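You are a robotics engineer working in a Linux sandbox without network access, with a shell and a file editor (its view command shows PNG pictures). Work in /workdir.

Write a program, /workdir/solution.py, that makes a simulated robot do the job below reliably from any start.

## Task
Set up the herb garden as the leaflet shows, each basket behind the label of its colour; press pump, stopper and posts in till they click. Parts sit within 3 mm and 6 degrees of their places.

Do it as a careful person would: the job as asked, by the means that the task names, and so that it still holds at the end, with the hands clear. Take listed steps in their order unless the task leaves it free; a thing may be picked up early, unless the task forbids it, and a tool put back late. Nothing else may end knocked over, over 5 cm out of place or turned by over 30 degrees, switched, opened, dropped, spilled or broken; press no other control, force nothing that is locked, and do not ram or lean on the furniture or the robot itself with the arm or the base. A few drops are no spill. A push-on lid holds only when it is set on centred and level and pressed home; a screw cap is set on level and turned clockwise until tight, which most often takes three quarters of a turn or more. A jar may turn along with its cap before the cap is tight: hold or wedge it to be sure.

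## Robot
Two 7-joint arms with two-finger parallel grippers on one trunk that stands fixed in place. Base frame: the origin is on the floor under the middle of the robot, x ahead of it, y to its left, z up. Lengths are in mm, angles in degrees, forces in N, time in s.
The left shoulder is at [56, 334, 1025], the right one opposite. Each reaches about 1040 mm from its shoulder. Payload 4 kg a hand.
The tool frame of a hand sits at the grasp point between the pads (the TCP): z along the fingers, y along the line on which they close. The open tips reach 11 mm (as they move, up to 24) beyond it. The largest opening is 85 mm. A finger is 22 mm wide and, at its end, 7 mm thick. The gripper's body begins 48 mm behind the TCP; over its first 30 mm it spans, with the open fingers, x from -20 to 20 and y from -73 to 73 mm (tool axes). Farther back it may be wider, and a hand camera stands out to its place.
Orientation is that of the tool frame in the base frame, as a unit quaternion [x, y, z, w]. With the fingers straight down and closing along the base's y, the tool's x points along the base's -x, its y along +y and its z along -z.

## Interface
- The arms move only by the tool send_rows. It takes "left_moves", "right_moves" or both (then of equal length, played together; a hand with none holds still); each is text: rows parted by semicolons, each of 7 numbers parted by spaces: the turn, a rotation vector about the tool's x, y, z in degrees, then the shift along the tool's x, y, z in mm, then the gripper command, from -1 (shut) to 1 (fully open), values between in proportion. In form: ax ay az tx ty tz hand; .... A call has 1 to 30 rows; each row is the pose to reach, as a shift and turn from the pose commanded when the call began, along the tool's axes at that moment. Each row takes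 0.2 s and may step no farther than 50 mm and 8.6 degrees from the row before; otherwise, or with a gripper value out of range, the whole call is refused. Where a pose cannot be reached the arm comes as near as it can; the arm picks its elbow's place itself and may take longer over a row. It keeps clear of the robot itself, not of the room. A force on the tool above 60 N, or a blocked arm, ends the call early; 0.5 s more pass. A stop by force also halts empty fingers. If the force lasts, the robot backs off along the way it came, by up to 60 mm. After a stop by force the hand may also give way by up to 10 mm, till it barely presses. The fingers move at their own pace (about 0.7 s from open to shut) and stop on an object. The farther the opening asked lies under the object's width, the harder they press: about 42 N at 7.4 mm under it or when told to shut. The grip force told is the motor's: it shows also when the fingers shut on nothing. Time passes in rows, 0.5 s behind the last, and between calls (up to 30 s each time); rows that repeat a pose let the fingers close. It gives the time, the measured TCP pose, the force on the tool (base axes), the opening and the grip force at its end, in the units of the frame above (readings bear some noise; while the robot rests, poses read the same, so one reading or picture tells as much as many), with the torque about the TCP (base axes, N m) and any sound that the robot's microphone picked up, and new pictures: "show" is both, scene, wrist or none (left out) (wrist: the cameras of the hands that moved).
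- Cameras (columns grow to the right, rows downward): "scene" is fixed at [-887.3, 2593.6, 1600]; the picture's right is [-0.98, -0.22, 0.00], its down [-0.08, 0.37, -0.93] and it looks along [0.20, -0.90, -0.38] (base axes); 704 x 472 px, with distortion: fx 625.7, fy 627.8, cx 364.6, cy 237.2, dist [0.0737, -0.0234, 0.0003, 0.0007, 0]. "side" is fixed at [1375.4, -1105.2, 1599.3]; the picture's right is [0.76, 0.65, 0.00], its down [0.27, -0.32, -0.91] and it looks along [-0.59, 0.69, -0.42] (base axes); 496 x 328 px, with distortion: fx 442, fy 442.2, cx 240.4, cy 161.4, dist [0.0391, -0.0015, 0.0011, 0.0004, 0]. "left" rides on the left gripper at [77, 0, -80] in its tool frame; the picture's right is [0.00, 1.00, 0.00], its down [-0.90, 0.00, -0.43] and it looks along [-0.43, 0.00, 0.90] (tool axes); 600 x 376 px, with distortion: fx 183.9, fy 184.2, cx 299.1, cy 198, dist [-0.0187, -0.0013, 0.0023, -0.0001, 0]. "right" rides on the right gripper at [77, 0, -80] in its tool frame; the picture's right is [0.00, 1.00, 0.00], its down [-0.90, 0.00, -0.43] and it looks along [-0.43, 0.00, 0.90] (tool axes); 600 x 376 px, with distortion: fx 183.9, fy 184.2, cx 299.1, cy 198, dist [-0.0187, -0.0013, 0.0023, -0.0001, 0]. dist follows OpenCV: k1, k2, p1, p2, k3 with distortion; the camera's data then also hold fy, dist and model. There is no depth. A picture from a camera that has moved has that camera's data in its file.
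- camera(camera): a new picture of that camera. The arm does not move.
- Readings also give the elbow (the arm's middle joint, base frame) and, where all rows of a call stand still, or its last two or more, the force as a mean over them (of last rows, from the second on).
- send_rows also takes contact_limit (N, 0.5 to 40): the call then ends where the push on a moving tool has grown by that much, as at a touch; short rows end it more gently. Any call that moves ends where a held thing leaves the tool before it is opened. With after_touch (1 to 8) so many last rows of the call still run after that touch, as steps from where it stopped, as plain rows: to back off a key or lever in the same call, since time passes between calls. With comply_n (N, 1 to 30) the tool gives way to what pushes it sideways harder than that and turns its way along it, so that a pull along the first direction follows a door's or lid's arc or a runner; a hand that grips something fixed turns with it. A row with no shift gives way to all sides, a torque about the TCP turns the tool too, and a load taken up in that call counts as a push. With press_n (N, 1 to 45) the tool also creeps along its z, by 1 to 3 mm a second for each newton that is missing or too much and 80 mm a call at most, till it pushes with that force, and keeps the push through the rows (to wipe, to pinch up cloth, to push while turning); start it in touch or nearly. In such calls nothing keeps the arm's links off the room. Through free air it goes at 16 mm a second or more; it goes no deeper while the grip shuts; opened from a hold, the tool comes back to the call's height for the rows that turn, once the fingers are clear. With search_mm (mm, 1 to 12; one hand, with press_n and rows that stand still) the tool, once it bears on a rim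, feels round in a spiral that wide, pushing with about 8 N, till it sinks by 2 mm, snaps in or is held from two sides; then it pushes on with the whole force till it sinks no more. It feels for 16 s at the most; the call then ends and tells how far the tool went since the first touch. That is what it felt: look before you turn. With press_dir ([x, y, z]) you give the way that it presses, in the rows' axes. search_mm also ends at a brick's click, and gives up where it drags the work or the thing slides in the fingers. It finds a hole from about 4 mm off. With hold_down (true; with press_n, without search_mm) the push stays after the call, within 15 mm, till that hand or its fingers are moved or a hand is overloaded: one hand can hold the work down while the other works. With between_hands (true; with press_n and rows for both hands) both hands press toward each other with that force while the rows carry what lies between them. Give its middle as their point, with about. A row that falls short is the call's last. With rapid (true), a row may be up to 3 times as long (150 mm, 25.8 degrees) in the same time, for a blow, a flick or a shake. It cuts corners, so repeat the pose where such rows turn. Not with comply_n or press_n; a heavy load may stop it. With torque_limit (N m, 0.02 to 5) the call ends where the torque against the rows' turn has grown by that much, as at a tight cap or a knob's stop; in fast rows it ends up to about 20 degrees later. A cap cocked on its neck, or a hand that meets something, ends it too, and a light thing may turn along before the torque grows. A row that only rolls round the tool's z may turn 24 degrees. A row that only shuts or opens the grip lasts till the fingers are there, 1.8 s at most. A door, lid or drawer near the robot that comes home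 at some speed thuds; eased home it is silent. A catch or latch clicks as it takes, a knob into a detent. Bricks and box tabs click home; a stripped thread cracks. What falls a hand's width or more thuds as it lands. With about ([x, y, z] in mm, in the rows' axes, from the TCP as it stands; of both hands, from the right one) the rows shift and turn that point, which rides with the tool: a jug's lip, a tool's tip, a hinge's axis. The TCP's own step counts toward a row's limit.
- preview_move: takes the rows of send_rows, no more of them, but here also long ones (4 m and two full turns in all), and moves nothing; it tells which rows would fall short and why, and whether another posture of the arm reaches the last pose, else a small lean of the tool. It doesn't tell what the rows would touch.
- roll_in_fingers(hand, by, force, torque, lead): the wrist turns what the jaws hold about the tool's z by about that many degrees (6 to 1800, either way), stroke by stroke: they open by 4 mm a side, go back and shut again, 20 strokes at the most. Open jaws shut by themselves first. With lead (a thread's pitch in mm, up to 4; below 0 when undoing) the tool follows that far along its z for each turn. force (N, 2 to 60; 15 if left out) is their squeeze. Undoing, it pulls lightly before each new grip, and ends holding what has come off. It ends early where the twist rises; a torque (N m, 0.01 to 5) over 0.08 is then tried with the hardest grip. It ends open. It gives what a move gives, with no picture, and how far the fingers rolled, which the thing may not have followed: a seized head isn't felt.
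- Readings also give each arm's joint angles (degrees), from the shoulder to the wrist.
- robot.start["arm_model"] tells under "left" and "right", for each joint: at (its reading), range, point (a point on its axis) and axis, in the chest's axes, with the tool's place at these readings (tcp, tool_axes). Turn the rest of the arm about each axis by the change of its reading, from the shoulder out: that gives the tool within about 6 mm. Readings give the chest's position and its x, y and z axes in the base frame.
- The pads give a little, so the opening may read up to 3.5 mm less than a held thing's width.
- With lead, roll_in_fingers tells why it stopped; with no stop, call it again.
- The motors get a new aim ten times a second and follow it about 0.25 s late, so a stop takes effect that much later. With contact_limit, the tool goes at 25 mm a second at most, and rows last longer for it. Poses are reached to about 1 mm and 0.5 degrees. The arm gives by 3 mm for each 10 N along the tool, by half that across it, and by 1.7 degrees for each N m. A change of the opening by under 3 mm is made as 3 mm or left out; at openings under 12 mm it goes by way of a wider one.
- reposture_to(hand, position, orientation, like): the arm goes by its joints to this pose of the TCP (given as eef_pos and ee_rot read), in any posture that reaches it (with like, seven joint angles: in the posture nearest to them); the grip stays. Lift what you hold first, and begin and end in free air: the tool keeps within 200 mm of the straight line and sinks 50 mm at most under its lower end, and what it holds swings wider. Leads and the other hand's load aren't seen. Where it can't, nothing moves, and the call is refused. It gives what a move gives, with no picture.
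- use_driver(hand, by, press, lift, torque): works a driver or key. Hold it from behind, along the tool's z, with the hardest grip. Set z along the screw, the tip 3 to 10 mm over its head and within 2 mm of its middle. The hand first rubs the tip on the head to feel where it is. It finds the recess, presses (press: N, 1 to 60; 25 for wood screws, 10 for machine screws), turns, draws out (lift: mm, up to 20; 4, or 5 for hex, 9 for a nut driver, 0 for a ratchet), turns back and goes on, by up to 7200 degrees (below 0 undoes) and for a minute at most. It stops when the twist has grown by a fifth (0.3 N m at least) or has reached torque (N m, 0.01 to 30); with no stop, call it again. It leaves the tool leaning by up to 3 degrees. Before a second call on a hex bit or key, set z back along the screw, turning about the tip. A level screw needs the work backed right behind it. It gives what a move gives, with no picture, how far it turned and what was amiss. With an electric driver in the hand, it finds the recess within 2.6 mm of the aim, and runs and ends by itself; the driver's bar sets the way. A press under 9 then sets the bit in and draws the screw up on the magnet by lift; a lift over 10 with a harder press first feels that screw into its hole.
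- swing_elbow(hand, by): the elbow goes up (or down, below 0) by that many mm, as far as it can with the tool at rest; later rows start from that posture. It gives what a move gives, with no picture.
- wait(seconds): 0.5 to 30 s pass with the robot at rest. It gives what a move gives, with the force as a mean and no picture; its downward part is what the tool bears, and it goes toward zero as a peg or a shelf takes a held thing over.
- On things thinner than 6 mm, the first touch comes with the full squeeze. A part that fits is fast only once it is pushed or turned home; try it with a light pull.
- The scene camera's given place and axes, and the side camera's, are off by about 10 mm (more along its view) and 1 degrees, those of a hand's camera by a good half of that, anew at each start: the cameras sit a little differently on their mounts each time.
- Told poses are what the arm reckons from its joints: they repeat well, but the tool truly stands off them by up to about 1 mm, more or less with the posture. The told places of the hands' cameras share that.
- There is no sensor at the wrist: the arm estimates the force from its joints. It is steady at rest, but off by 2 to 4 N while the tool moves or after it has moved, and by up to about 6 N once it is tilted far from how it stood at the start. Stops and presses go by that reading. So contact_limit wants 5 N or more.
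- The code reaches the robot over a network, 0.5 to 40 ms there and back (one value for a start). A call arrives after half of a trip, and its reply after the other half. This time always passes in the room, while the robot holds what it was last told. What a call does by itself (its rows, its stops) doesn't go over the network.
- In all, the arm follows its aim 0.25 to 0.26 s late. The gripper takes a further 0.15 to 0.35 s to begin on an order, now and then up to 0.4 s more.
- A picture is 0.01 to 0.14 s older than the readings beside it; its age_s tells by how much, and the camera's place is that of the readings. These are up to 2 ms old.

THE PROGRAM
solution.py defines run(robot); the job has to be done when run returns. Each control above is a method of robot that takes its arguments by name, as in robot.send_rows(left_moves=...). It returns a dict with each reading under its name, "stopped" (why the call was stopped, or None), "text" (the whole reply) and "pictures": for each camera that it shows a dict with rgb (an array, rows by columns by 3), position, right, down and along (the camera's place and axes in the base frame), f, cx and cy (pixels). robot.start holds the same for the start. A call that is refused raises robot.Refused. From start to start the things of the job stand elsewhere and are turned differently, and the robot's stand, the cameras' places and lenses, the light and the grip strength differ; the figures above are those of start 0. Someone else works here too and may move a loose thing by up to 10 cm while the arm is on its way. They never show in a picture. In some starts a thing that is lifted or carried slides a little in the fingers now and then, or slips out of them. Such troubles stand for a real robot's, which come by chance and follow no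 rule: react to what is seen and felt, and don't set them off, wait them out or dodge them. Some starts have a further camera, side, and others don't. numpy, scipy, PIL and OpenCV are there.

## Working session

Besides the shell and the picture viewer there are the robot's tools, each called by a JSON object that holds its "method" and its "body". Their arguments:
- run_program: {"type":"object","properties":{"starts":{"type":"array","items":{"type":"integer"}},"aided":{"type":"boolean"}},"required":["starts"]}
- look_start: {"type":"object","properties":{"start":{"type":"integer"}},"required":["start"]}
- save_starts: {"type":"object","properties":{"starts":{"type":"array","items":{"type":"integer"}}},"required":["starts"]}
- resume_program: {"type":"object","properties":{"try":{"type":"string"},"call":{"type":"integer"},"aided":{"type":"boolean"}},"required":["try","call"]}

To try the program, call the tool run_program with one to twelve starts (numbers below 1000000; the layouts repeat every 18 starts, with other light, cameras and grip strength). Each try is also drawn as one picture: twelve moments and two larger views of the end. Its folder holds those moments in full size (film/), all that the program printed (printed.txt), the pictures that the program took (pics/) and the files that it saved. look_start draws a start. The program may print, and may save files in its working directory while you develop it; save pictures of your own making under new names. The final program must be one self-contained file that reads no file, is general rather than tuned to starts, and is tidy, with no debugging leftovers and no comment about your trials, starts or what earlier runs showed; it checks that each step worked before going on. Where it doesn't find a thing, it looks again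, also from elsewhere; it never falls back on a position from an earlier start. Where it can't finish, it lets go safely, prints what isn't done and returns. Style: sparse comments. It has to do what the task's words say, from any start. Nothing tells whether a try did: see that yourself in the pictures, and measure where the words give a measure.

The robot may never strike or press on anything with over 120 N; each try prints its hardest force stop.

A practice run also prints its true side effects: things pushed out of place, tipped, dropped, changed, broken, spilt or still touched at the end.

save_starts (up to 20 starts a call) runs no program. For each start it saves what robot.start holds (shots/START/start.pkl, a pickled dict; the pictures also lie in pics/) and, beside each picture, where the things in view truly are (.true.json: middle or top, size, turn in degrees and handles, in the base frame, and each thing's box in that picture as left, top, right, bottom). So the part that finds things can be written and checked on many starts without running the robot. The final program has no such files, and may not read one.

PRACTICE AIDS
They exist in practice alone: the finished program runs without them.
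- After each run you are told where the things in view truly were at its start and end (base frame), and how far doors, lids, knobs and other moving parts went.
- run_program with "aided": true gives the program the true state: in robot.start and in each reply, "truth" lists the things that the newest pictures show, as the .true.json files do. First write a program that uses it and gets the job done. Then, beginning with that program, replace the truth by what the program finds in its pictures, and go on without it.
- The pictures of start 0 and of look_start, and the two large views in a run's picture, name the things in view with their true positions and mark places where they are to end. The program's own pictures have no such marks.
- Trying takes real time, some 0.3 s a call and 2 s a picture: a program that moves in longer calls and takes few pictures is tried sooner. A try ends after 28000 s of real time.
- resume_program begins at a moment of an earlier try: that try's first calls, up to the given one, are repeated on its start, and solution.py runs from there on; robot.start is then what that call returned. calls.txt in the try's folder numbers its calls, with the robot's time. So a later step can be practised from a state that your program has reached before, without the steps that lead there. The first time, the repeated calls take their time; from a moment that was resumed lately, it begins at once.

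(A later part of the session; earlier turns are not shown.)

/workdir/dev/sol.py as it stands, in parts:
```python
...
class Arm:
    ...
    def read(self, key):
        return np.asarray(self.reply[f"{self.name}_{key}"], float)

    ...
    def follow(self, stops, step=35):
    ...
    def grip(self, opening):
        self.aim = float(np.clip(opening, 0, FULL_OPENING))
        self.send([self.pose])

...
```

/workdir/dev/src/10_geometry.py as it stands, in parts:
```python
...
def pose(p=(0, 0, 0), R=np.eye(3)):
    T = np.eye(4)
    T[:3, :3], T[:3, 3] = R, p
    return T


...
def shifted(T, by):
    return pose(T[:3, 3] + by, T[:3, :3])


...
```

```bash
cd /workdir && cat dev/src/60_plan.py dev/hooks.py dev/build.py
```

```text
# ---------------------------------------------------------------- choosing grasps and ways

SHOULDERS = {"left": vec(56, 334, 1025), "right": vec(56, -334, 1025)}
UPPER_ARM, FOREARM, HAND_LENGTH, REACH = 421, 314, 310, 728
BACK_LINE = 845
LEAST_PLAY = 9
# Where a part may be held: the line of closing, a point between the pads, the width there and a cost.
HOLDS = {
    "pump": [(Y, (0, 0, 16), 40, 0), (X, (0, 0, 14), 25.4, 0)],
    "deck": [(side * Y, (30, 0, 23), 50, 0) for side in (1, -1)] + [(side * X, (30, 0, 23), 10, 0) for side in (1, -1)],
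    "stopper": [(Y, (0, 0, 18), 14, 0), (Y, (0, 0, 7.5), 28, 8)],
    "basket": [(Y, (0, 0, 46), 36.8, 0), (Y, (0, 0, 37.5), 45, 8)],
    "plug": [(Y, (0, 0, 42), 23.5, 0), (Y, (0, 0, 30), 23, 3)],
    "dome": [(Y, (0, 0, 13), 44.6, 0)],
    "post": [(Y, (0, 0, 104), 15, 0), (Y, (0, 0, 75), 15, 2)],
    "bar": [(X, (0, y, z), 44, abs(y) / 8 + z - 10) for y, z in ((0, 10), (0, 13), (-25, 10), (25, 10))]
    + [(Z, (x, 0, 8), 16, 3) for x in (-12, 12)],
}
# How far the pads' tips reach past that point, and how far their middle lies beside it.
BITES = [(11, 0), (7.5, 0), (4.5, 0)] + [(a, side * b) for a, b in ((7, 4), (5, 5), (3.3, 6.5)) for side in (1, -1)]
# The plug is let go this far over its seat, where the fingers are still clear of the basket.
DROP = {"plug": 9}

Leg = collections.namedtuple("Leg", "cost hand width pick target last")


@functools.cache
def grasps(kind):
    """The tool poses in a part's frame at which it can be held, with their widths and costs."""
    shape, found = SHAPES[kind], []
    pad = vec(*itertools.product(np.linspace(-12.2, 12.2, 13), [60], np.linspace(-37, 1.2, 19)))
    for (axis, point, nominal, cost), pitch, (past, beside) in itertools.product(HOLDS[kind], range(0, 360, 10), BITES):
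        z = turn(axis * pitch) @ (X if axis[2] else Z)
        R = np.column_stack([np.cross(axis, z), axis, z])
        tips = point + R @ (beside, 0, past)
        width = 2 * (60 - Shape(shape.solids).hits(to_world(pose(tips, R), pad), -axis)[0].min())
        G = pose(tips - z * tip_reach(nominal), R)
        if abs(width - nominal) < 1.5:
            hand = np.vstack([hand_points(round(nominal) + play)[PAD_POINTS:] for play in (0, LEAST_PLAY)])
            if (shape.distance(to_world(G, hand[:, :3])) > hand[:, 3]).all():
                found.append((G, width, cost + 10 / past + 6 / (11 - abs(beside))))
    return tuple(np.array(column) for column in zip(*found))


def gaps(tools, points, obstacles, back=BACK_LINE):
    """For each tool pose, the room left to the table, to the things at its back and to each obstacle."""
    P = (np.einsum("nij,mj->nmi", tools[:, :3, :3], points[:, :3]) + tools[:, None, :3, 3]).astype(np.float32)
    size = points[:, 3].astype(np.float32)
    low = P[..., 2] - size
    behind = back + 0.5 * np.maximum(P[..., 2] - BOARD_Z - 30, 0) - P[..., 0] - size
    rooms = [low.min(1) - TABLE_Z, behind.min(1)]
    for part in obstacles:
        corners = to_world(part.T, part.shape.hull)
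        n, m = np.nonzero(low < corners[:, 2].max() + 25)
        Q, margin = P[n, m], size[m, None] + 25
        near = ((Q > corners.min(0) - margin) & (Q < corners.max(0) + margin)).all(1)
        rooms.append(np.full(len(tools), 25.0))
        np.minimum.at(rooms[-1], n[near], part.distance(Q[near]) - size[m[near]])
    return np.minimum(rooms, 25)


def wrist_of(hand, tools):
    return tools[..., :3, 3] - HAND_LENGTH * tools[..., :3, 2] - SHOULDERS[hand]


def twist_of(hand, tools):
    """The turn of the tool about its z, from where the camera is on the side away from the shoulder; and that heading."""
    wrist = wrist_of(hand, tools)
    heading = np.degrees(np.arctan2(wrist[..., 1], wrist[..., 0]))
    twist = np.degrees(np.arctan2(tools[..., 1, 0] + tools[..., 0, 1], tools[..., 0, 0] - tools[..., 1, 1]))
    return (twist - heading + 180) % 360 - 180, heading


def strain(hand, tools, lift, slack=0):
    """A cost for the arm's posture at each tool pose; infinite out of its reach."""
    wrist, z = wrist_of(hand, tools), tools[..., :3, 2]
    span = norm(wrist)
    reach = np.maximum(span, norm(wrist + lift * Z))
    along = (UPPER_ARM ** 2 - FOREARM ** 2 + span ** 2) / (2 * span)
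    up = unit(Z - unit(wrist) * unit(wrist)[..., 2:])
    elbow = unit(wrist) * along[..., None] + up * np.sqrt(np.maximum(UPPER_ARM ** 2 - along ** 2, 0))[..., None]
    tilt, twist = angle(z, -Z), np.abs(twist_of(hand, tools)[0])
    cost = (np.maximum(reach - 670, 0) / 35) ** 2 + (np.maximum(450 - span, 0) / 50) ** 2 + (tilt / 50) ** 2 + (twist / 80) ** 2
    able = (reach < REACH + 2 * slack) & (span > 300) & (wrist[..., 0] > 180) & (tilt < 68 + 3 * slack) & (twist < 166 + slack)
    return np.where(able & (angle(wrist - elbow, z) < 108), cost, np.inf)


def stances(kind, T, G, widths, obstacles, hands=HANDS, slack=0):
    """For each hand and grasp of a part at T, the least cost over the part's symmetries, and that tool pose."""
    tools = T @ symmetries(kind)[None] @ G[:, None]
    costs = np.array([strain(hand, tools, 35 if kind == "bar" else 60, slack) for hand in hands])
    costs += 3 * np.maximum(-tools[..., 2, 0], 0)
    back = max(BACK_LINE, to_world(T, SHAPES[kind].hull)[:, 0].max() + 25)
    obstacles = [part for part in obstacles if norm(part.centre - T[:3, 3]) < part.shape.radius + 330]
    for width in np.unique(np.round(widths)):
        hand = np.vstack([hand_points(width)[:PAD_POINTS], hand_points(width + LEAST_PLAY)])
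        for points in (hand[::9], hand):
            g, s = np.nonzero(np.isfinite(costs).any(0) & (np.round(widths) == width)[:, None])
            rooms = gaps(tools[g, s], points, obstacles, back)
            crowding = (5 / (np.maximum(rooms, 0) + 1.5) - 5 / 26.5).sum(0) * (points is hand)
            costs[:, g, s] += np.where(rooms.min(0) < -slack, np.inf, crowding)
    return costs.min(2), tools[np.arange(len(G)), costs.argmin(2)]


def resting_places(part, obstacles):
    """Free poses on the board in which the part can be set down to be taken anew."""
    board = next(other for other in obstacles if other.kind == "board")
    spots = to_world(board.T, vec(*itertools.product(range(-90, 31, 15), range(-330, 331, 15), [12])))
    room = np.min([other.distance(spots + 20 * Z) for other in obstacles if other is not board], axis=0)
    room = np.minimum(room, np.min([s.distance(to_local(board.T, spots)) for s in board.shape.solids[1:]], axis=0))
    worth = np.minimum(room, 110) - 0.08 * np.abs(spots[:, 1]) - 0.3 * np.abs(spots[:, 0] - 630)
    tilts = {"pump": [(0, 0), (0, 90)], "dome": [(0, 0), (0, 90)], "basket": [(0, 0), (0, 73)],
             "plug": [(0, 0), (0, 85.6)], "post": [(0, 90)], "bar": [(0, 0), (0, 90), (0, -90)]}.get(part.kind, [(0, 0)])
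    best = worth.argmax()
    second = np.argmax(worth - 999 * (norm(spots - spots[best]) < 150))
    here = np.clip(to_local(board.T, part.centre), (-100, -380, 12), (70, 380, 12))
    places = []
    for spot in (spots[best], spots[second], to_world(board.T, here))[:3 if part.shape.radius > 100 else 2]:
        for tilt in tilts:
            turns = [0] if part.kind in ROUND and not any(tilt) else range(0, 360, 30)
            for yaw in turns[:6] if part.kind in ("pump", "bar") and not any(tilt) else turns:
                R = turn(yaw * Z) @ turn((*tilt, 0))
                T = pose(spot - R @ part.shape.centre, R)
                T[2, 3] = spot[2] - (part.shape.hull @ R[2]).min()
                skin = np.column_stack([part.shape.skin, 0 * part.shape.skin[:, 0]])
                if gaps(shifted(T, 7 * Z)[None], skin, obstacles).min() > 6:
                    places.append(T)
    return places


def route(part, goal, obstacles, shun=(), direct=False, hand=None):
    """The first leg of the cheapest way to bring a part to its goal (None: out of the way), by resting places if need be."""
    G, widths, quality = grasps(part.kind)
    poses = [part.T] if goal is None else [part.T, shifted(goal, DROP.get(part.kind, 0) * Z)]
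    costs, tools = map(list, zip(*[stances(part.kind, T, G, widths, obstacles) for T in poses]))
    for i, name in enumerate(HANDS):
        costs[0][i] += 4 * (hand not in (name, None))
        for T in (T for shunned, T in shun if shunned == name):
            costs[0][i] += 5 * (np.abs(tools[0][i] - T) / (0.3, 0.3, 0.3, 25) < 1).all((1, 2))
    if not np.isfinite(costs[0]).any():
        return None
    if goal is None or (costs[0] + costs[1] + quality).min() > 26:
        if direct:
            return None
        for T in resting_places(part, obstacles):
            poses.append(T)
            costs.append(stances(part.kind, T, G, widths, obstacles)[0])
    costs = np.array(costs)
    legs = (costs[:, None] + costs[None] + quality).reshape(len(poses), len(poses), -1) + 6
    remaining = np.full(len(poses), np.inf)
    remaining[slice(1, None) if goal is None else 1] = 0
    for _ in range(3):
        remaining[1:] = np.minimum(remaining, (legs.min(2) + remaining).min(1))[1:]
    total = legs[0] + remaining[:, None]
    if not np.isfinite(total.min()):
        return None
    place, hand, grasp = np.unravel_index(total.argmin(), costs.shape)
    return Leg(total.min(), HANDS[hand], widths[grasp], tools[0][hand, grasp], poses[place], goal is not None and place == 1)


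def between(hand, stops, step=35, turn_step=6.5):
    """Tool poses along the stops, such that the wrist never winds through its rear."""
    marks = vec(*[np.r_[T[:3, 3], rotvec_of(swing(-Z, T[:3, 2])), sum(twist_of(hand, T))] for T in stops])
    poses = []
    for a, b in zip(marks, marks[1:]):
        count = int(max(norm(b[:3] - a[:3]) / step, (norm(b[3:6] - a[3:6]) + abs(b[6] - a[6])) / turn_step)) + 1
        poses += [pose(c[:3], turn(c[3:6]) @ orientation(c[6], 0)) for c in np.linspace(a, b, count + 1)[1:]]
    return poses


def way(hand, start, end, points, obstacles):
    """Stops from start to end: straight up, across at the least safe height, straight down."""
    def raised(T, height):
        wrist = wrist_of(hand, T)
        most = np.sqrt(max((REACH + 2) ** 2 - norm(wrist[:2]) ** 2, 0)) - wrist[2]
        return shifted(T, max(min(height - T[2, 3], most), 0) * Z)

    options = []
    for height in [0, *np.arange(min(start[2, 3], end[2, 3]) + 20, 1100, 20)]:
        first, last = raised(start, height), raised(end, height)
        line = between(hand, [first, last], 10, 3)
        for back in (0, 70, 140)[:3 if len(line) > 8 else 1]:
            middle = [raised(shifted(line[len(line) * k // 4], -back * X), height) for k in (1, 3)] if height else []
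            stops = [start, first, *middle, last, end]
            length = sum(norm(b[:3, 3] - a[:3, 3]) for a, b in zip(stops, stops[1:]))
            options.append((length + back, stops))
    best = None
    for length, stops in sorted(options, key=lambda option: option[0]):
        if best and length > best[0]:
            break
        tools = np.array(between(hand, stops[1:-1], 12, 4))
        room = gaps(tools, points, obstacles, max(BACK_LINE, start[0, 3], end[0, 3]) + 45).min()
        cost = length + 60 * max(18 - room, 0) + 60 * max(norm(wrist_of(hand, tools)).max() - REACH - 4, 0)
        if best is None or cost < best[0]:
            best = cost, room, stops
    return best[2] if best[1] > 2 else None


def vantages(hand, part, obstacles, count):
    """Tool poses from which the camera sees the part from close by and from different sides."""
    wrist = part.centre - SHOULDERS[hand]
    heading = np.degrees(np.arctan2(wrist[1], wrist[0]))
    tools = []
    for tilt, bearing, aside, height in itertools.product((20, 35, 50), range(0, 360, 30), (50, 100, 150), (180, 230, 290)):
        R = orientation(heading, tilt)
        tools.append(pose(part.centre + turn(bearing * Z) @ (aside, 0, height) - R @ CAMERA_MOUNT[:3, 3], R))
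    tools = np.array(tools)
    eyes = (tools @ CAMERA_MOUNT)[:, :3, 3]
    sight = np.einsum("nij,ni->nj", (tools @ CAMERA_MOUNT)[:, :3, :3], part.centre - eyes)
    right, down = sight[:, :2].T / sight[:, 2]
    cost = 0.4 * strain(hand, tools, 0) + norm(sight) / 60 + 8 * np.maximum(down, 0) + 4 * np.maximum(np.abs(right) - 0.7, 0)
    cost += 6 * np.maximum(-down - 0.6, 0) + 99 * (gaps(tools, hand_points(FULL_OPENING), [part, *obstacles]).min(0) < 20)
    P = to_world(part.T, part.shape.skin[::len(part.shape.skin) // 30 + 1])
    hidden = np.any([other.hides(eyes[:, None], P[None] + 2 * Z, 0) for other in obstacles], axis=0)
    cost += 8 * hidden.mean(1)
    chosen = []
    for _ in range(count):
        chosen.append(cost.argmin())
        cost = cost + 0.25 * np.maximum(55 - angle(eyes - part.centre, eyes[chosen[-1]] - part.centre), 0)
    return tools[chosen]
import pickle, time, traceback
np.set_printoptions(suppress=True, precision=1, linewidth=250)
KIND={'garden tank':'tank','water pump':'pump','grow deck':'deck','filler stopper':'stopper','basil basket':'basket','thyme basket':'basket','dill basket':'basket','peat plug':'plug','clear dome':'dome','lamp post':'post','light bar':'bar','garden board':'board'}
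DBG=dict(calls=0,pics=[],truth=[],t0=time.time(),job=None)
def log(*a): print('[%d p%d %ds]'%(DBG['calls'],len(DBG['pics']),time.time()-DBG['t0']),*a,flush=True)
def terr(part):
    c=[t for t in DBG['truth'] if KIND.get(t['name'])==part.kind]
    if not c or part.T is None: return ''
    t=min(c,key=lambda t:norm(part.centre-t['centre']))
    return 'err%s tilt %.0f/%d'%(part.centre-t['centre'],angle(part.T[:3,2],Z),t['tilt'])+('' if part.kind in ROUND else ' yaw %.1f/%d'%(np.degrees(np.arctan2(-part.T[0,1],part.T[1,1]))-90,t['yaw']))
class Spy:
    def __init__(s,r): s.r=r;s.start=r.start;s.Refused=r.Refused
    def __getattr__(s,n):
        def call(**k):
            DBG['calls']+=1
            try: rep=getattr(s.r,n)(**k)
            except s.Refused as e: log('REFUSED',n,e);raise
            if n=='camera':
                DBG['truth']=rep.get('truth') or [];DBG['last']=dict(rep['pictures'][k['camera']],hand=k['camera'],truth=DBG['truth'],call=DBG['calls'])
            elif n=='preview_move':
                if 'short' in rep['text']: log('   preview',rep['text'][-170:])
            elif n=='reposture_to': log('   reposture',k['hand'],np.round(k['like']),'->',np.round(rep[k['hand']+'_joint angles']),rep['stopped'] or '')
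            elif (rep.get('stopped') and 'contact_limit' not in k) or rep.get('heard'): log('   stop',rep.get('stopped'),'heard',rep.get('heard'))
            return rep
        return call
def wrap(cls,name,after):
    f=getattr(cls,name)
    def g(*a,**k):
        r=f(*a,**k);after(r,*a);return r
    setattr(cls,name,g)
_refine=refine
def refine(*a,**k):
    r=_refine(*a,**k);DBG.setdefault('fits',[]).append(r);del DBG['fits'][:-12];return r
def sc(n=1): return ' '.join('%s %.2f/%d'%(f.kind,f.score,f.count) for f in DBG['fits'][-n:])
def onview(v,arm):
    j=DBG['job'];c=DBG['last'];c['jpg']=cv2.imencode('.png',c.pop('rgb'))[1]
    c.update(width=v.opening,mount=arm.mount,gain=arm.gain,tag=traceback.extract_stack()[-3].name,parts=[(p.kind,p.colour,p.T) for p in j.others()],held=j.held and (j.held.kind,j.held.colour,j.grasp))
    DBG['pics'].append(c)
def dsc(h,T): return 'tilt%d tw%d d%d'%(angle(T[:3,2],-Z)*np.sign(T[2,0]+.01),twist_of(h,T)[0],norm(wrist_of(h,T)))
def rel(p): return to_local(p.base.T,p.T[:3,3]) if p.placed else 'NOT PLACED'
wrap(Arm,'view',onview)
wrap(Arm,'feel_down',lambda r,a,T,*_:log('   down left %.1f xy'%r,(a.pose[:3,3]-T[:3,3])[:2],'load',a.load,'w %.1f'%a.opening,(a.reply['stopped'] or '')[:25]))
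wrap(Arm,'bear',lambda r,a,f:log('   bear',f,a.load,a.pose[:3,3],'w %.1f'%a.opening,r or ''))
wrap(Job,'take_stock',lambda r,j,v:log('stock',[p.name+' '+(terr(p) if p.T is not None else 'LOST') for p in j.parts if p.T is None],{h:(a.mount,a.gain) for h,a in j.arms.items()} if j.surveys==1 else ''))
wrap(Job,'inspect',lambda r,j,a,p:log('INSPECT',p.name,a.name,p.centre,terr(p),sc()))
wrap(Job,'pick',lambda r,j,a,p,l:log('  picked c%.0f'%l.cost,dsc(a.name,l.pick),'last' if l.last else 'STAGE','w %.1f/%.1f f %.1f'%(a.opening,l.width,a.read('grip_force')),np.round(a.read('joint angles')).astype(int),sc()))
def onhand(r,j,v):
    d=inverse(v.tool)@r.T;e=inverse(j.grasp);F=DBG['fits']
    log('  inhand',to_world(d,r.shape.centre)-to_world(e,r.shape.centre),rotvec_of(d[:3,:3]@e[:3,:3].T),'%.2f/%d slid %.2f'%(F[-7].score,F[-7].count,max(f.score for f in F[-6:])),terr(r))
wrap(Job,'in_hand',onhand)
wrap(Job,'aim_over',lambda r,j,a,l,s:log('  over',dsc(a.name,r),np.round(a.read('joint angles')).astype(int),*((sc(1+(s.base.kind!='tank')+(s.base.kind=='basket')),terr(s.base)) if l.last else ())))
def onconf(r,j,a,p,s,*_):
    f=DBG['fits'][-1];g=s.base.T@s.seat
    log('  CONFIRM',p.name,p.placed,f.centre-p.at(g).centre,'mis %.1f'%misplacement(f,g),sc(),terr(f))
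wrap(Job,'confirm',onconf)
_init=Job.__init__
def _i(j,r): _init(j,r);DBG['job']=j
Job.__init__=_i
_run=run
def run(robot):
    try: _run(Spy(robot))
    finally:
        pickle.dump(DBG['pics'],open('pics.pkl','wb'));log('end cpu %.0f'%time.process_time())
import glob,sys
src=''.join(open(f).read() for f in sorted(glob.glob('/workdir/dev/src/[0-9]*.py')))
open('/workdir/dev/sol.py','w').write(src)
if len(sys.argv)>1:
    extra=''.join('\n\n'+open(f).read() for f in sys.argv[1:] if f!='final')
    open('/workdir/solution.py','w').write(src+extra)
```

```bash
cd /workdir && sed -n 20,175p runs/017_start0/printed.txt | cut -c1-230
```

```text
[110 p24 220s]    bear 30 [-10.    3.   25.8] [765.8 136.  766.8] w 40.0 
[111 p24 224s]    bear 37 [-12.1   2.5  33.7] [765.6 136.  766.8] w 40.0 
[112 p24 227s]    bear 43 [-10.1   1.   37.3] [765.2 135.7 766.8] w 40.0 
[113 p24 230s]    bear 48 [-12.3   1.2  44.6] [765.1 135.7 766.8] w 40.0 
[114 p24 235s]    stop stopped in row 5 (left hand): the arm was blocked; the commanded pose is now the measured one heard None
[114 p24 235s]    bear 51 [-2.8  1.   2.6] [765.1 135.7 766.8] w 40.0 stopped in row 5 (left hand): the arm was blocked; the commanded pose is now the measured one
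[115 p24 238s]    bear 4 [-3.6  1.5  4. ] [765.2 135.6 766.8] w 40.0 
[119 p25 245s]   inhand [ 0.5 -0.1 -0.6] [ 0.  -0.1 -0. ] 0.89/74 slid 0.90 err[-0.4  1.8  0.4] tilt 0/0 yaw -89.9/90
[119 p25 245s]   over tilt40 tw21 d548 [ 18  50  -5  85  69  18 -82] tank 0.81/276 err[0.1 1.3 0.3] tilt 0/0 yaw -90.0/-90
[125 p25 259s]    down left 8.4 xy [ 0.4 -0.3] load [-0.2  1.   0.8] w 40.0 stopped in row 2 (left ha
[132 p25 274s]    down left 8.4 xy [1.1 0.5] load [-0.9 -0.2  2.8] w 40.0 stopped in row 2 (left ha
[137 p25 285s]    down left 5.2 xy [ 0.5 -0.2] load [-0.9  0.3  6.7] w 40.0 
[138 p25 288s]    bear 14 [-7.3  0.2 12.9] [765.8 135.7 767. ] w 40.0 
[139 p25 292s]    bear 22 [-12.   -1.8  26.4] [765.5 135.6 766.9] w 40.0 
[140 p25 296s]    bear 30 [-5.7  2.4 22.6] [765.4 135.6 766.8] w 40.0 
[141 p25 300s]    bear 37 [-11.4   3.2  34.1] [765.2 135.6 766.7] w 40.0 
[142 p25 304s]    bear 43 [-11.6   3.9  40.3] [765.1 135.5 766.7] w 40.0 
[143 p25 308s]    bear 48 [-9.8  0.9 43.9] [765.  135.1 766.8] w 40.0 
[144 p25 312s]    bear 51 [-7.4  0.8 46.1] [764.8 135.1 766.7] w 40.0 
[145 p25 316s]    bear 4 [11.5 -1.8  6.9] [758.1 136.9 766.9] w 40.0 
pump: the left arm fell short
[149 p26 327s]   inhand [ 0.3 -0.  -0.3] [-0.   0.1  0. ] 0.89/78 slid 0.89 err[-0.4  1.6  0.8] tilt 0/0 yaw -120.0/60
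[149 p26 327s]   over tilt39 tw8 d438 [  21   51  -26  109  131   28 -128]
[155 p26 336s]    down left 4.1 xy [ 0.2 -0.2] load [-1.8 -0.4  5.8] w 40.0 
[170 p30 349s]    preview l short: row 2, 3, 4, 5, 6, 7, 8, 9 (row 2: joint 7 at its end (1 is at the shoulder); short by 10.0 mm and 2.0 degrees; another posture of the arm reaches the last pose)
[172 p30 358s]    reposture left [  2.  40. -50.  90.  50.  60. -67.] -> [ 12.  21. -36.  86.  43.  73. -86.] 
[210 p42 397s] stock [] 
[218 p44 411s] INSPECT pump left [581.1 -44.2 749.3] err[ 0.1  1.8 -0.7] tilt 0/0 yaw -120.1/60 pump 0.76/171
[223 p45 416s]    down left 0.2 xy [ 0.5 -0.1] load [-0.5 -1.   1.7] w 60.4 
[224 p45 418s]   picked c10 tilt10 tw6 d592 last w 40.0/40.0 f 35.5 [ 17  62 -40  74  48  50 -37] pump 0.70/112
[227 p46 424s]   inhand [ 0.8 -0.  -0.3] [ 0.1 -0.3 -0. ] 0.71/136 slid 0.72 err[-0.4  1.5 -1.2] tilt 0/0 yaw -89.6/90
[227 p46 424s]   over tilt10 tw16 d685 [  6  67 -39  38  41  73 -31] tank 0.62/326 err[0.1 1.2 0.3] tilt 0/0 yaw -89.7/-90
[233 p46 436s]    down left 7.3 xy [ 0.8 -0.4] load [-0.8  0.7  0.5] w 40.0 stopped in row 2 (left ha
[240 p46 451s]    down left 7.1 xy [ 1.  -0.5] load [0.1 0.7 0.7] w 40.0 stopped in row 2 (left ha
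[246 p46 461s]    down left 3.6 xy [ 0.4 -0.1] load [-3.1  0.1  7.2] w 40.0 
[247 p46 465s]    bear 14 [-4.1  0.1 12.5] [765.3 137.1 771.4] w 40.0 
[248 p46 468s]    stop None heard snap
[248 p46 468s]    bear 22 [-9.9  1.2 19.8] [764.9 137.4 770. ] w 40.0 
[249 p46 472s]    bear 4 [ 5.9 -2.5  0.9] [764.6 137.6 770. ] w 40.0 
[257 p48 482s]   CONFIRM pump True [-0.4  0.2  0. ] mis 1.2 pump 0.67/240 err[-0.4  1.9 -0.2] tilt 2/0 yaw -91.1/90
[263 p50 488s] INSPECT deck left [739.9 416.  746.2] err[-0.1  1.   0.2] tilt 0/0 yaw -90.0/-90 deck 0.61/1099
[269 p51 494s]    down left -0.2 xy [-0.1  0.2] load [0.2 0.  0. ] w 70.0 
[270 p51 496s]   picked c9 tilt20 tw-7 d613 last w 50.0/50.0 f 38.7 [-24  64 -36  67  44  41 -19] deck 0.63/396
[273 p52 504s]   inhand [-0.2 -0.1  0.9] [-0.   0.7  0. ] 0.54/278 slid 0.63 err[-0.1  1.6  0.2] tilt 1/3 yaw -89.6/-89
[273 p52 504s]   over tilt19 tw18 d653 [  5  60 -33  55  43  56 -40] tank 0.52/129 err[-1.   1.1  0. ] tilt 0/0 yaw -89.6/-90
[277 p52 510s]    down left 3.4 xy [ 0.8 -0.3] load [3.2 0.5 5. ] w 50.0 
[285 p54 519s]   CONFIRM deck True [-0.3 -0.8 -0.2] mis 0.9 deck 0.63/1006 err[-0.8  1.  -0.2] tilt 0/0 yaw -89.7/-90
[291 p56 525s] INSPECT stopper left [656.2 461.2 742.5] err[ 0.2  1.2 -0.5] tilt 0/0 stopper 0.82/177
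[296 p57 530s]    down left 0.5 xy [0.4 0.5] load [0.1 0.1 0.3] w 34.4 
[298 p57 532s]   picked c10 tilt20 tw3 d507 last w 14.4/14.0 f 41.7 [-26  50 -23  94  48  24 -43] stopper 0.86/104
[302 p58 543s]   inhand [-0.3  0.  -0.3] [ 0.  -0.5  0. ] 0.53/50 slid 0.61 err[-0.1  0.8 -1. ] tilt 0/0
[302 p58 543s]   over tilt20 tw6 d662 [  7  63 -38  50  44  58 -26] tank 0.56/153 deck 0.73/213 err[-0.7  0.8 -0.1] tilt 0/0 yaw -89.7/-90
[307 p58 553s]    down left 4.2 xy [-0.5  0.1] load [-2.4  0.1  4.8] w 14.4 
[308 p58 558s]    bear 14 [-8.1  2.6 13.1] [773.8  73.5 832.6] w 14.4 
[309 p58 563s]    bear 22 [-9.5  3.5 19.5] [773.8  73.3 832.5] w 14.4 
[310 p58 568s]    stop None heard snap
[310 p58 568s]    bear 30 [-10.9   2.6  26.5] [773.6  73.4 831.1] w 14.4 
[311 p58 572s]    bear 4 [ 6.8 -3.2  5.7] [771.6  74.3 831.4] w 14.4 
[319 p60 582s]   CONFIRM stopper True [-1.   0.   0.2] mis 1.2 stopper 0.81/128 err[-0.2  1.8 -1.6] tilt 1/0
[325 p62 588s] INSPECT green basket left [ 775.5 -110.7  756.5] err[0.5 1.3 0.5] tilt 0/0 basket 0.69/402
[331 p63 594s]    down left -0.6 xy [0.  0.3] load [-0.7  1.  -0.5] w 57.2 
[335 p63 600s]   picked c13 tilt29 tw0 d688 last w 36.8/36.8 f 20.1 [ 21  72 -36  44  47  43 -20] basket 0.79/213
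[338 p64 608s]   inhand [ 0.5 -0.2 -0.3] [ 0.2 -0.1  0.1] 0.67/218 slid 0.68 err[-0.1  1.5  0.5] tilt 0/1
[338 p64 608s]   over tilt30 tw-4 d532 [-10  46 -34  86  46  29 -31] tank 0.85/142 deck 0.74/353 err[-0.5  1.4 -0.1] tilt 0/0 yaw -89.7/-90
[342 p64 616s]    down left 3.9 xy [ 0.6 -0.7] load [-1.6  0.8  5.7] w 36.8 
[350 p66 625s]   CONFIRM green basket True [ 0.6 -0.9  0.2] mis 1.2 basket 0.63/331 err[-0.2  1.5  0.1] tilt 1/0
[358 p68 634s] INSPECT purple basket right [ 765.3 -196.   756.6] err[0.3 1.  0.6] tilt 0/0 basket 0.62/416
[363 p69 642s]    down left -0.5 xy [-0.3  1.2] load [ 0.1  0.5 -0.6] w 57.2 
[367 p69 646s]   picked c13 tilt29 tw-50 d612 last w 36.8/36.8 f 20.2 [ 34  59  28  71   0  34 -52] basket 0.78/215
[371 p70 655s]   inhand [ 0.3 -0.3 -0.2] [ 0.2 -0.7  0.1] 0.66/224 slid 0.66 err[-0.4  0.7  0.9] tilt 1/1
[371 p70 655s]   over tilt30 tw-5 d664 [36 59  2 49  2 42 -7] tank 0.78/108 deck 0.68/226 err[-0.7  1.2 -0.3] tilt 0/0 yaw -89.8/-90
[375 p70 662s]    down left 4.4 xy [0.9 0.5] load [-1.6 -2.3  5.7] w 36.8 
[383 p72 669s]   CONFIRM purple basket True [ 0.7 -0.1  0.8] mis 1.1 basket 0.64/354 err[-0.3  0.8  0.6] tilt 1/0
[389 p74 674s] INSPECT yellow basket right [765.2 -51.8 756.3] err[0.2 1.2 0.3] tilt 0/0 basket 0.61/412
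[394 p75 679s]    down left 0.2 xy [-0.4  0.3] load [-0.2 -1.4 -0.4] w 56.8 
[396 p75 683s]   picked c12 tilt29 tw10 d607 last w 36.8/36.8 f 20.3 [16 57 -7 71  1 23 11] basket 0.71/215
[399 p76 689s]   inhand [ 0.4 -0.2 -0.6] [-0.2 -0.1 -0.1] 0.68/224 slid 0.68 err[-0.7  1.2  0.6] tilt 0/0
[399 p76 689s]   over tilt30 tw0 d632 [30 53 -2 61  3 36 -2] tank 0.73/117 deck 0.59/278 err[-0.3  1.4 -0.5] tilt 0/0 yaw -89.7/-90
[404 p76 699s]    down left 4.4 xy [0.4 0.6] load [-1.3  0.6  6.4] w 36.8 
[412 p78 707s]   CONFIRM yellow basket True [0.3 0.4 0.6] mis 1.0 basket 0.78/353 err[0.4 0.4 0.7] tilt 1/0
[420 p80 723s] INSPECT plug left [675.6 -80.6 755.3] err[-0.4  1.4  0.3] tilt 0/0 plug 0.68/89
[426 p81 731s]    down left -0.2 xy [0.1 0.7] load [ 0.5 -0.4  1. ] w 44.4 
plug: the fingers missed the plug
[482 p97 789s] stock [] 
[490 p99 807s] INSPECT plug left [ 685.4 -188.6  755.1] err[0.4 1.4 0.1] tilt 0/0 plug 0.63/115
[495 p100 815s]    down left -0.7 xy [-0.6 -0.5] load [ 1.6 -1.   1.7] w 44.4 
[499 p100 818s]   picked c13 tilt30 tw-5 d660 last w 22.4/23.6 f 5.9 [ 23  71 -46  53  58  42 -23] plug 0.83/30
[502 p101 826s]   inhand [-0.1  0.  -0.5] [-0.  -0.6 -0. ] 0.45/33 slid 0.49 err[-0.5  1.9 -1.5] tilt 1/0
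[502 p101 826s]   over tilt30 tw-4 d532 [-13  48 -43  85  55  35 -36] tank 0.84/92 deck 0.61/304 basket 0.67/68 err[ 0.1  1.7 -0.6] tilt 0/0
[505 p101 831s]    down left 0.0 xy [-0.4  0.2] load [0.2 0.1 0.3] w 22.4 
[513 p103 839s]   CONFIRM plug True [1.5 0.1 0.8] mis 2.5 plug 0.54/68 err[0.6 1.3 0.9] tilt 2/0
[519 p105 849s] INSPECT plug left [675.5 -80.5 754.4] err[ 0.5  1.5 -0.6] tilt 0/0 plug 0.56/88
[525 p106 860s]    down left -0.1 xy [1.4 0.4] load [-0.8 -0.8 -0.5] w 44.4 
plug: the fingers missed the plug
[580 p122 916s] stock [] 
[586 p124 930s] INSPECT plug right [675.  -81.  756.2] err[-0.   1.   1.2] tilt 0/0 plug 0.51/129
[591 p125 938s]    down left 1.1 xy [0.2 0.2] load [ 0.5 -0.6 -0.2] w 44.0 
plug: the fingers missed the plug
[647 p141 997s] stock [] 
[653 p143 1012s] INSPECT plug right [850.  -82.9 743.4] err[-0.   1.1  0.4] tilt 0/0 plug 0.69/144
[660 p144 1020s]    down left 0.6 xy [0.1 0.3] load [ 0.2 -1.1  0.1] w 44.0 
[664 p144 1024s]    stop stopped in row 1 (right hand): the held thing left the tool; the commanded pose is now the measured one heard None
[664 p144 1024s]   picked c14 tilt30 tw-3 d673 last w 24.4/23.6 f 0.0 [ 27  68  26  50 -34  38  15] plug 0.77/32
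[666 p144 1026s]    stop stopped in row 1 (right hand): the held thing left the tool; the commanded pose is now the measured one heard None
plug: stopped in row 1 (right hand): the held thing left the tool; the commanded pose is now the measured one
[720 p160 1083s] stock [] 
[728 p162 1102s] INSPECT plug left [675.8 -80.2 752.7] err[ 0.8  1.8 -2.3] tilt 0/0 plug 0.55/88
[733 p163 1110s]    down left -0.6 xy [-0.1 -1.3] load [ 0.  -1.1 -1.2] w 44.0 
plug: the fingers missed the plug
[789 p179 1166s] stock [] 
[795 p181 1180s] INSPECT plug right [674.9 -80.6 757.3] err[-0.1  1.4  2.3] tilt 3/0 plug 0.43/147
[800 p182 1188s]    down left -0.1 xy [-0.1  0.4] load [-1.9 -1.5  0.9] w 44.0 
plug: the fingers missed the plug
[855 p198 1242s] stock [] 
[861 p200 1257s] INSPECT plug right [850.1 -81.6 743.8] err[0.1 1.4 0.8] tilt 0/0 plug 0.58/143
[868 p201 1266s]    down left -0.6 xy [-0.3  0.9] load [-0.6 -1.1  3.5] w 44.4 
plug: the fingers missed the plug
[926 p217 1327s] stock [] 
[934 p219 1345s] INSPECT plug left [675.9 -80.1 753. ] err[ 0.9  1.9 -2. ] tilt 0/0 plug 0.58/89
[941 p220 1356s]    down left 0.1 xy [0.4 0.8] load [-0.2 -0.8 -1.7] w 43.6 
plug: the fingers missed the plug
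[994 p236 1415s] stock [] 
[1002 p238 1435s] INSPECT plug left [850.6 -82.2 742.4] err[ 0.6  0.8 -0.6] tilt 0/0 plug 0.67/101
[1009 p239 1443s]    down left -0.1 xy [-0.2 -0.4] load [0.4 0.2 0.3] w 44.0 
[1010 p239 1444s]   picked c15 tilt40 tw-1 d689 last w 21.6/23.7 f 1.5 [ 14  80 -50  42  71  36 -29] plug 0.50/31
[1013 p240 1453s]   inhand [-0.  0. -0.] [-0. -0.  0.] 0.19/24 slid 0.24 err[ 0.2  1.1 -1.8] tilt 0/1
[1013 p240 1453s]   over tilt40 tw2 d498 [ -6  46 -37  94  86  24 -74] tank 0.87/88 deck 0.71/239 basket 0.61/24 err[-0.4  1.3 -0.6] tilt 0/0
[1017 p240 1461s]    down left 0.6 xy [-0.2 -0.6] load [0.7 0.4 0.5] w 21.6 
[1025 p242 1473s]   CONFIRM plug True [-0.3 -0.2  0.3] mis 1.4 plug 0.37/69 err[-0.8  2.1  0.2] tilt 3/0
[1031 p244 1482s] INSPECT plug left [675.7 -80.2 753. ] err[-0.3  1.8 -2. ] tilt 0/0 plug 0.58/88
[1036 p245 1490s]    down left -1.0 xy [ 0.1 -0.7] load [ 0.9  0.4 -0.6] w 44.4 
plug: the fingers missed the plug
[1092 p261 1547s] stock [] 
[1098 p263 1560s] INSPECT plug right [675.4 -80.5 755.8] err[-0.6  1.5  0.8] tilt 0/0 plug 0.51/128
[1105 p264 1569s]    down left 0.0 xy [-0.4  0.1] load [1.2 0.2 2.4] w 44.4 
plug: the fingers missed the plug
[1163 p280 1630s] stock [] 
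[1171 p282 1648s] INSPECT plug left [676.  -79.8 752.8] err[ 0.   2.2 -2.2] tilt 0/0 plug 0.57/88
[1178 p283 1658s]    down left 0.6 xy [0.1 0.3] load [-0.6 -1.1  0.5] w 44.4 
plug: the fingers missed the plug
[1232 p299 1715s] stock [] 
[1238 p301 1728s] INSPECT plug right [675.  -80.4 757.6] err[-1.   1.6  2.6] tilt 2/0 plug 0.43/144
[1244 p302 1738s]    down left 0.4 xy [-0.  -0.3] load [-0.1 -0.1 -0.5] w 44.4 
plug: the fingers missed the plug
[1299 p318 1795s] stock [] 
[1307 p320 1812s] INSPECT plug left [675.4 -81.1 753.5] err[-0.6  0.9 -1.5] tilt 5/0 plug 0.51/94
[1314 p321 1821s]    down left -0.3 xy [-0.4  0.3] load [ 0.9 -1.7  1.3] w 44.4 
plug: the fingers missed the plug
[1367 p337 1877s] stock [] 
[1373 p339 1890s] INSPECT plug right [675.6 -80.6 756. ] err[-0.4  1.4  1. ] tilt 0/0 plug 0.44/132
[1380 p340 1900s]    down left 0.2 xy [ 0.6 -0.3] load [-1.2  0.3 -1. ] w 44.0 
plug: the fingers missed the plug
[1437 p356 1960s] stock [] 
[1445 p358 1979s] INSPECT plug left [676.2 -79.9 752.7] err[ 0.2  2.1 -2.3] tilt 0/0 plug 0.55/88
[1451 p359 1989s]    down left 0.3 xy [ 0.1 -0.2] load [0.3 0.7 0.6] w 44.0 
plug: the fingers missed the plug
```

```bash
cd /workdir && ls runs/017_start0 runs/017_start0/film | head -50; sed -n 420,432p runs/017_start0/calls.txt | cut -c1-400; sed -n 492,502p runs/017_start0/calls.txt | cut -c1-400; sed -n 1,20p runs/017_start0/printed.txt | cut -c1-230; tail -5 runs/017_start0/printed.txt | cut -c1-300
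```

```text
runs/017_start0:
calls.txt
film
film.png
pics
pics.pkl
printed.txt
solution.py

runs/017_start0/film:
00_0s.png
01_56s.png
02_127s.png
03_196s.png
04_302s.png
05_465s.png
06_643s.png
07_896s.png
08_1106s.png
09_1359s.png
10_1590s.png
11_1882s.png
420 528.9 s camera
421 531.0 s preview_move
422 532.6 s send_rows
423 532.6 s camera
424 533.6 s send_rows
425 534.5 s send_rows
426 536.8 s send_rows
427 537.7 s send_rows
428 538.9 s send_rows
429 539.8 s send_rows
430 540.9 s send_rows
431 542.1 s send_rows
432 543.6 s send_rows
492 608.1 s send_rows
493 608.1 s camera
494 609.0 s send_rows
495 611.2 s send_rows
496 612.1 s send_rows
497 613.0 s send_rows
498 614.0 s send_rows
499 615.1 s send_rows
500 615.2 s preview_move
501 620.5 s send_rows
502 620.6 s camera
[3 p0 8s]    reposture left [-70.  40. -50.  90.  50.  60.  35.] -> [-80.  20. -61.  94.  13.  62.  18.] 
[6 p0 18s]    reposture right [ 70.  40.  50.  90. -50.  60. -35.] -> [ 95. -17. 120.  97.   9.  61.  24.] 
[42 p11 52s]    preview would fall short: row 2, 3, 4, 5, 6 (row 2: joint 1 at its end (1 is at the shoulder); short by 10.0 mm and 0.0 degrees; another posture of the arm reaches the last pose)
[44 p11 58s]    reposture right [  5.  40.  50.  90. -50.  60.  30.] -> [ 61.  10.  38. 100.  10.  43. -31.] 
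[59 p16 103s] stock [] {'left': (array([10.6, -2.3, -6.4, -0.2,  0.2, -0.4]), array([1., 1., 1.])), 'right': (array([ 1. ,  1.7, -4.4,  0.4,  0.6,  0.2]), array([1. , 0.9, 0.9]))}
[67 p18 136s] INSPECT pump left [639.1 254.2 744.3] err[ 0.1  1.2 -0.7] tilt 90/90 yaw -67.6/113 pump 0.73/162
[72 p19 146s]    down left 0.4 xy [-0.3 -0.2] load [0.7 0.2 0.3] w 60.4 
[73 p19 148s]   picked c31 tilt0 tw30 d588 STAGE w 40.0/40.0 f 35.9 [ -3  56 -21  75  22  52 -46] pump 0.69/113
[77 p20 160s]   inhand [-0.3 -0.1  0.3] [ 0.  -1.5 -0. ] 0.69/101 slid 0.70 err[ 1.2  2.2 -0.4] tilt 91/90 yaw -239.7/-60
[77 p20 160s]   over tilt1 tw-115 d652 [ 16  70 -56  56  53  75  88]
[81 p20 166s]    down left 3.4 xy [ 0.2 -0.3] load [0.2 1.4 3.1] w 40.0 
[89 p22 177s] INSPECT pump left [579.6 -44.2 744.3] err[-0.4  1.8 -0.7] tilt 90/90 yaw -239.5/-60 pump 0.73/186
[95 p23 187s]    down left -0.1 xy [-0.2 -0.5] load [-0.5  0.1  1.7] w 60.0 
[99 p23 191s]   picked c19 tilt-50 tw-90 d596 last w 40.0/40.0 f 37.6 [ 50  67 -16  73  75  69  44] pump 0.67/130
[103 p24 203s]   inhand [ 0.8 -0.1 -1.3] [-0. -0. -0.] 0.84/75 slid 0.90 err[-0.3  1.5 -0.7] tilt 0/0 yaw -89.7/90
[103 p24 203s]   over tilt40 tw21 d548 [ 19  50  -4  85  67  17 -81] tank 0.79/276 err[-0.2  1.1  0.1] tilt 0/0 yaw -90.0/-90
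[107 p24 210s]    down left 4.5 xy [-0.2  0.1] load [-2.4  0.9  5. ] w 40.0 
[108 p24 213s]    bear 14 [-8.2  1.5 13.3] [766.  136.1 766.9] w 40.0 
[109 p24 217s]    bear 22 [-11.2   3.4  20.3] [766.  136.  766.9] w 40.0 
[110 p24 220s]    bear 30 [-10.    3.   25.8] [765.8 136.  766.8] w 40.0 
[1657 p416 2261s]    down left -0.3 xy [ 0.4 -0.4] load [-0.4  2.4 -0.3] w 44.4 
plug: the fingers missed the plug
[1712 p432 2320s] stock [] 
Not done: plug, dome, dome, dome, post, post, bar
[1714 p432 2327s] end cpu 253
```

```bash
cd /workdir/dev && cat > x1.py <<'EOF'
def run(robot):
    np.set_printoptions(suppress=True, precision=1, linewidth=250)
    a=Arm(robot,'left');a.aim=44.0
    def st(t): print(t,'t %.1f w %.1f f %.1f'%(a.reply['time_s'],a.opening,a.read('grip_force')),a.read('wrist_force'),a.pose[:3,3],a.reply.get('stopped'),a.reply.get('heard'))
    def pic(n):
        r=robot.camera(camera='left');cv2.imwrite(n+'.png',cv2.resize(r['pictures']['left']['rgb'][150:376,200:400,::-1],None,fx=3,fy=3,interpolation=cv2.INTER_CUBIC))
        print([ (t['centre'],t.get('size'),t['tilt']) for t in r.get('truth',[]) if 'plug' in t['name']])
    st('start');pic('x_a')
    a.grip(20.6);st('grip');pic('x_b')
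    for i in range(3):
        a.reply=robot.wait(seconds=0.5);st('wait')
    a.grip(35);st('open');pic('x_c')
    a.grip(20.6);st('grip')
    a.reply=robot.wait(seconds=0.5);st('wait')
    a.grip(40);a.follow([shifted(a.pose,60*Z)])
EOF
python build.py x1.py; grep -n "plug" e*.py | head -20
```

```text
e4.py:17:    N=['plug'];S=A(675,-82,732);R=ori(0,38); b.move(h,[650,-100,960],R)
```

{"method": "resume_program", "body": {"try": "runs/017_start0", "call": 426, "aided": true}}

```text
start 0: the program ran to its end; ended at 547 s after 12 calls; force stops 0; side effects: none; picture: runs/018_start0/film.png
truly, at the start (base frame, mm): grow deck middle [740.0, 415.0, 746.0], turned -90.0 degrees; basil basket middle [775.0, -112.0, 756.0], turned 5.0 degrees; peat plug middle [675.0, -82.0, 755.0], turned -13.0 degrees; clear dome middle [531.0, 56.0, 747.0], turned -124.0 degrees; thyme basket middle [765.0, -197.0, 756.0], turned -90.0 degrees; peat plug middle [850.0, -84.0, 743.0], turned -42.0 degrees; clear dome middle [640.0, -253.0, 747.0], turned -7.0 degrees; dill basket middle [765.0, -53.0, 756.0], turned -90.0 degrees; peat plug middle [685.0, -190.0, 755.0], turned -90.0 degrees; clear dome middle [639.0, -321.0, 735.0], turned 75.0 degrees; light bar middle [537.0, 251.0, 740.0], turned -81.0 degrees; water pump middle [639.0, 253.0, 745.0], turned 113.0 degrees; filler stopper middle [656.0, 460.0, 743.0], turned 152.0 degrees; lamp post middle [760.0, -263.0, 801.0], turned -90.0 degrees; lamp post middle [685.0, -263.0, 801.0], turned -90.0 degrees; garden board middle [670.0, 135.0, 735.0], turned -90.0 degrees
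truly, at the end (base frame, mm): grow deck middle [745.0, 136.0, 804.0], turned -90.0 degrees; basil basket middle [731.0, 199.0, 789.0], turned 22.0 degrees; peat plug middle [676.0, -82.0, 755.0], turned -13.0 degrees; clear dome middle [531.0, 56.0, 747.0], turned -124.0 degrees; thyme basket middle [732.0, 136.0, 789.0], turned -30.0 degrees; peat plug middle [850.0, -84.0, 743.0], turned -42.0 degrees; clear dome middle [640.0, -253.0, 747.0], turned -7.0 degrees; dill basket middle [731.0, 73.0, 789.0], turned -90.0 degrees; peat plug middle [685.0, -190.0, 755.0], turned -90.0 degrees; clear dome middle [639.0, -321.0, 735.0], turned 75.0 degrees; light bar middle [537.0, 251.0, 740.0], turned -81.0 degrees; water pump middle [769.0, 136.0, 756.0], turned 90.0 degrees; filler stopper middle [774.0, 72.0, 807.0], turned 121.0 degrees; lamp post middle [760.0, -263.0, 801.0], turned -90.0 degrees; lamp post middle [685.0, -263.0, 801.0], turned -90.0 degrees; garden tank middle [746.0, 136.0, 764.0], turned -90.0 degrees
start t 536.8 w 44.4 f 0.1 [ 0.1 -2.3  0.8] [675.7 -80.4 795.6] None None
[([676.0, -82.0, 755.0], [24.0, 24.0, 47.0], 0), ([850.0, -84.0, 743.0], [24.0, 24.0, 47.0], 0), ([685.0, -190.0, 755.0], [24.0, 24.0, 47.0], 0)]
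grip t 538.0 w 22.4 f 5.8 [ 0.3 -2.3  1. ] [675.8 -80.4 795.9] None None
[([676.0, -82.0, 756.0], [24.0, 24.0, 47.0], 2), ([850.0, -84.0, 743.0], [24.0, 24.0, 47.0], 0), ([685.0, -190.0, 755.0], [24.0, 24.0, 47.0], 0)]
wait t 539.0 w 22.4 f 5.4 [ 0.2 -2.1  1.1] [675.8 -80.4 795.9] None None
wait t 540.1 w 22.4 f 5.5 [ 0.4 -2.2  1. ] [675.8 -80.4 795.9] None None
wait t 541.1 w 22.4 f 5.2 [ 0.2 -2.1  1.2] [675.7 -80.4 795.9] None None
open t 542.4 w 34.8 f 0.1 [ 0.  -2.3  0.8] [675.7 -80.4 795.9] None None
[([676.0, -82.0, 755.0], [24.0, 24.0, 47.0], 0), ([850.0, -84.0, 743.0], [24.0, 24.0, 47.0], 0), ([685.0, -190.0, 755.0], [24.0, 24.0, 47.0], 0)]
grip t 543.6 w 22.4 f 4.4 [ 0.1 -2.3  0.7] [675.8 -80.4 796. ] None None
wait t 544.6 w 22.4 f 4.7 [ 0.2 -2.2  0.9] [675.8 -80.4 796. ] None None
```

```bash
cd /workdir/dev && cat > x1.py <<'EOF'
def run(robot):
    np.set_printoptions(suppress=True, precision=1, linewidth=250)
    a=Arm(robot,'left');a.aim=20.6
    print(robot.start['text'][:900])
    def st(t): print(t,'t %.1f w %.1f f %.1f'%(a.reply['time_s'],a.opening,a.read('grip_force')),a.read('wrist_force'),a.pose[:3,3],a.reply.get('stopped'),a.reply.get('heard'))
    def pic(n):
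        r=robot.camera(camera='left');cv2.imwrite(n+'.png',cv2.resize(r['pictures']['left']['rgb'][150:376,200:400,::-1],None,fx=3,fy=3,interpolation=cv2.INTER_CUBIC))
        print([ (t['centre'],t.get('size'),t['tilt']) for t in r.get('truth',[]) if 'plug' in t['name']])
    st('start');pic('x_a')
    a.reply=robot.wait(seconds=0.5);st('wait')
    a.grip(35);st('open');pic('x_c')
    a.follow([shifted(a.pose,60*Z)])
EOF
python build.py x1.py
```

```text
(no output)
```

{"method": "resume_program", "body": {"try": "runs/017_start0", "call": 428, "aided": true}}

```text
start 0: the program ran to its end; ended at 542 s after 5 calls; force stops 0; side effects: none; picture: runs/019_start0/film.png
truly, at the start (base frame, mm): grow deck middle [740.0, 415.0, 746.0], turned -90.0 degrees; basil basket middle [775.0, -112.0, 756.0], turned 5.0 degrees; peat plug middle [675.0, -82.0, 755.0], turned -13.0 degrees; clear dome middle [531.0, 56.0, 747.0], turned -124.0 degrees; thyme basket middle [765.0, -197.0, 756.0], turned -90.0 degrees; peat plug middle [850.0, -84.0, 743.0], turned -42.0 degrees; clear dome middle [640.0, -253.0, 747.0], turned -7.0 degrees; dill basket middle [765.0, -53.0, 756.0], turned -90.0 degrees; peat plug middle [685.0, -190.0, 755.0], turned -90.0 degrees; clear dome middle [639.0, -321.0, 735.0], turned 75.0 degrees; light bar middle [537.0, 251.0, 740.0], turned -81.0 degrees; water pump middle [639.0, 253.0, 745.0], turned 113.0 degrees; filler stopper middle [656.0, 460.0, 743.0], turned 152.0 degrees; lamp post middle [760.0, -263.0, 801.0], turned -90.0 degrees; lamp post middle [685.0, -263.0, 801.0], turned -90.0 degrees; garden board middle [670.0, 135.0, 735.0], turned -90.0 degrees
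truly, at the end (base frame, mm): grow deck middle [745.0, 136.0, 804.0], turned -90.0 degrees; basil basket middle [731.0, 199.0, 789.0], turned 22.0 degrees; peat plug middle [676.0, -82.0, 755.0], turned -13.0 degrees; clear dome middle [531.0, 56.0, 747.0], turned -124.0 degrees; thyme basket middle [732.0, 136.0, 789.0], turned -30.0 degrees; peat plug middle [850.0, -84.0, 743.0], turned -42.0 degrees; clear dome middle [640.0, -253.0, 747.0], turned -7.0 degrees; dill basket middle [731.0, 73.0, 789.0], turned -90.0 degrees; peat plug middle [685.0, -190.0, 755.0], turned -90.0 degrees; clear dome middle [639.0, -321.0, 735.0], turned 75.0 degrees; light bar middle [537.0, 251.0, 740.0], turned -81.0 degrees; filler stopper middle [774.0, 72.0, 807.0], turned 121.0 degrees; lamp post middle [760.0, -263.0, 801.0], turned -90.0 degrees; lamp post middle [685.0, -263.0, 801.0], turned -90.0 degrees; garden tank middle [746.0, 136.0, 764.0], turned -90.0 degrees; garden board middle [670.0, 135.0, 735.0], turned -90.0 degrees
time_s: 538.9
left_eef_pos: [674.2, -81.6, 795.4]
left_ee_rot: [0.952, -0.252, 0.169, 0.044]
left_wrist_force: [-0.7, -1.6, 1.4]
left_wrist_torque: [0.41, 0.07, 0.29]
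left_gripper_width: 44.4
left_grip_force: 0.1
left_joint angles: [20.2, 64.0, -35.7, 59.9, 46.2, 47.7, -30.3]
left_elbow: [416.0, 206.1, 1212.9]
right_eef_pos: [450.2, -550.3, 1051.8]
right_ee_rot: [0.991, 0.003, 0.131, -0.001]
right_wrist_force: [-0.8, 0.7, 0.7]
right_wrist_torque: [-0.12, -0.05, 0.02]
right_gripper_width: 84.8
right_grip_force: 0.1
right_joint angles: [-22.7, 10.6, 15.9, 95.9, -13.9, 62.6, 43.5]
right_elbow: [131.0, -366.1, 1438.1]
left joints allow a turn about the tool's z of: [210.0, -200.0]
chest position: [-0.1, -0.1, 1024.9]
chest axes: [[1.0, 0.0, 0.0], [0.0, 1.0, 0.0], [0.0, 0.0, 1.0]]
stops so far: 1
start t 538.9 w 44.4 f 0.1 [-0.7 -1.6  1.4] [674.2 -81.6 795.4] None None
[([676.0, -82.0, 755.0], [24.0, 24.0, 47.0], 0), ([850.0, -84.0, 743.0], [24.0, 24.0, 47.0], 0), ([685.0, -190.0, 755.0], [24.0, 24.0, 47.0], 0)]
wait t 540.0 w 44.4 f 0.0 [-1.3 -1.3 -0.3] [674.7 -81.6 796.1] None None
open t 540.9 w 35.2 f 0.1 [-1.5 -1.2 -0.3] [674.7 -81.6 796.2] None None
[([676.0, -82.0, 755.0], [24.0, 24.0, 47.0], 0), ([850.0, -84.0, 743.0], [24.0, 24.0, 47.0], 0), ([685.0, -190.0, 755.0], [24.0, 24.0, 47.0], 0)]
```

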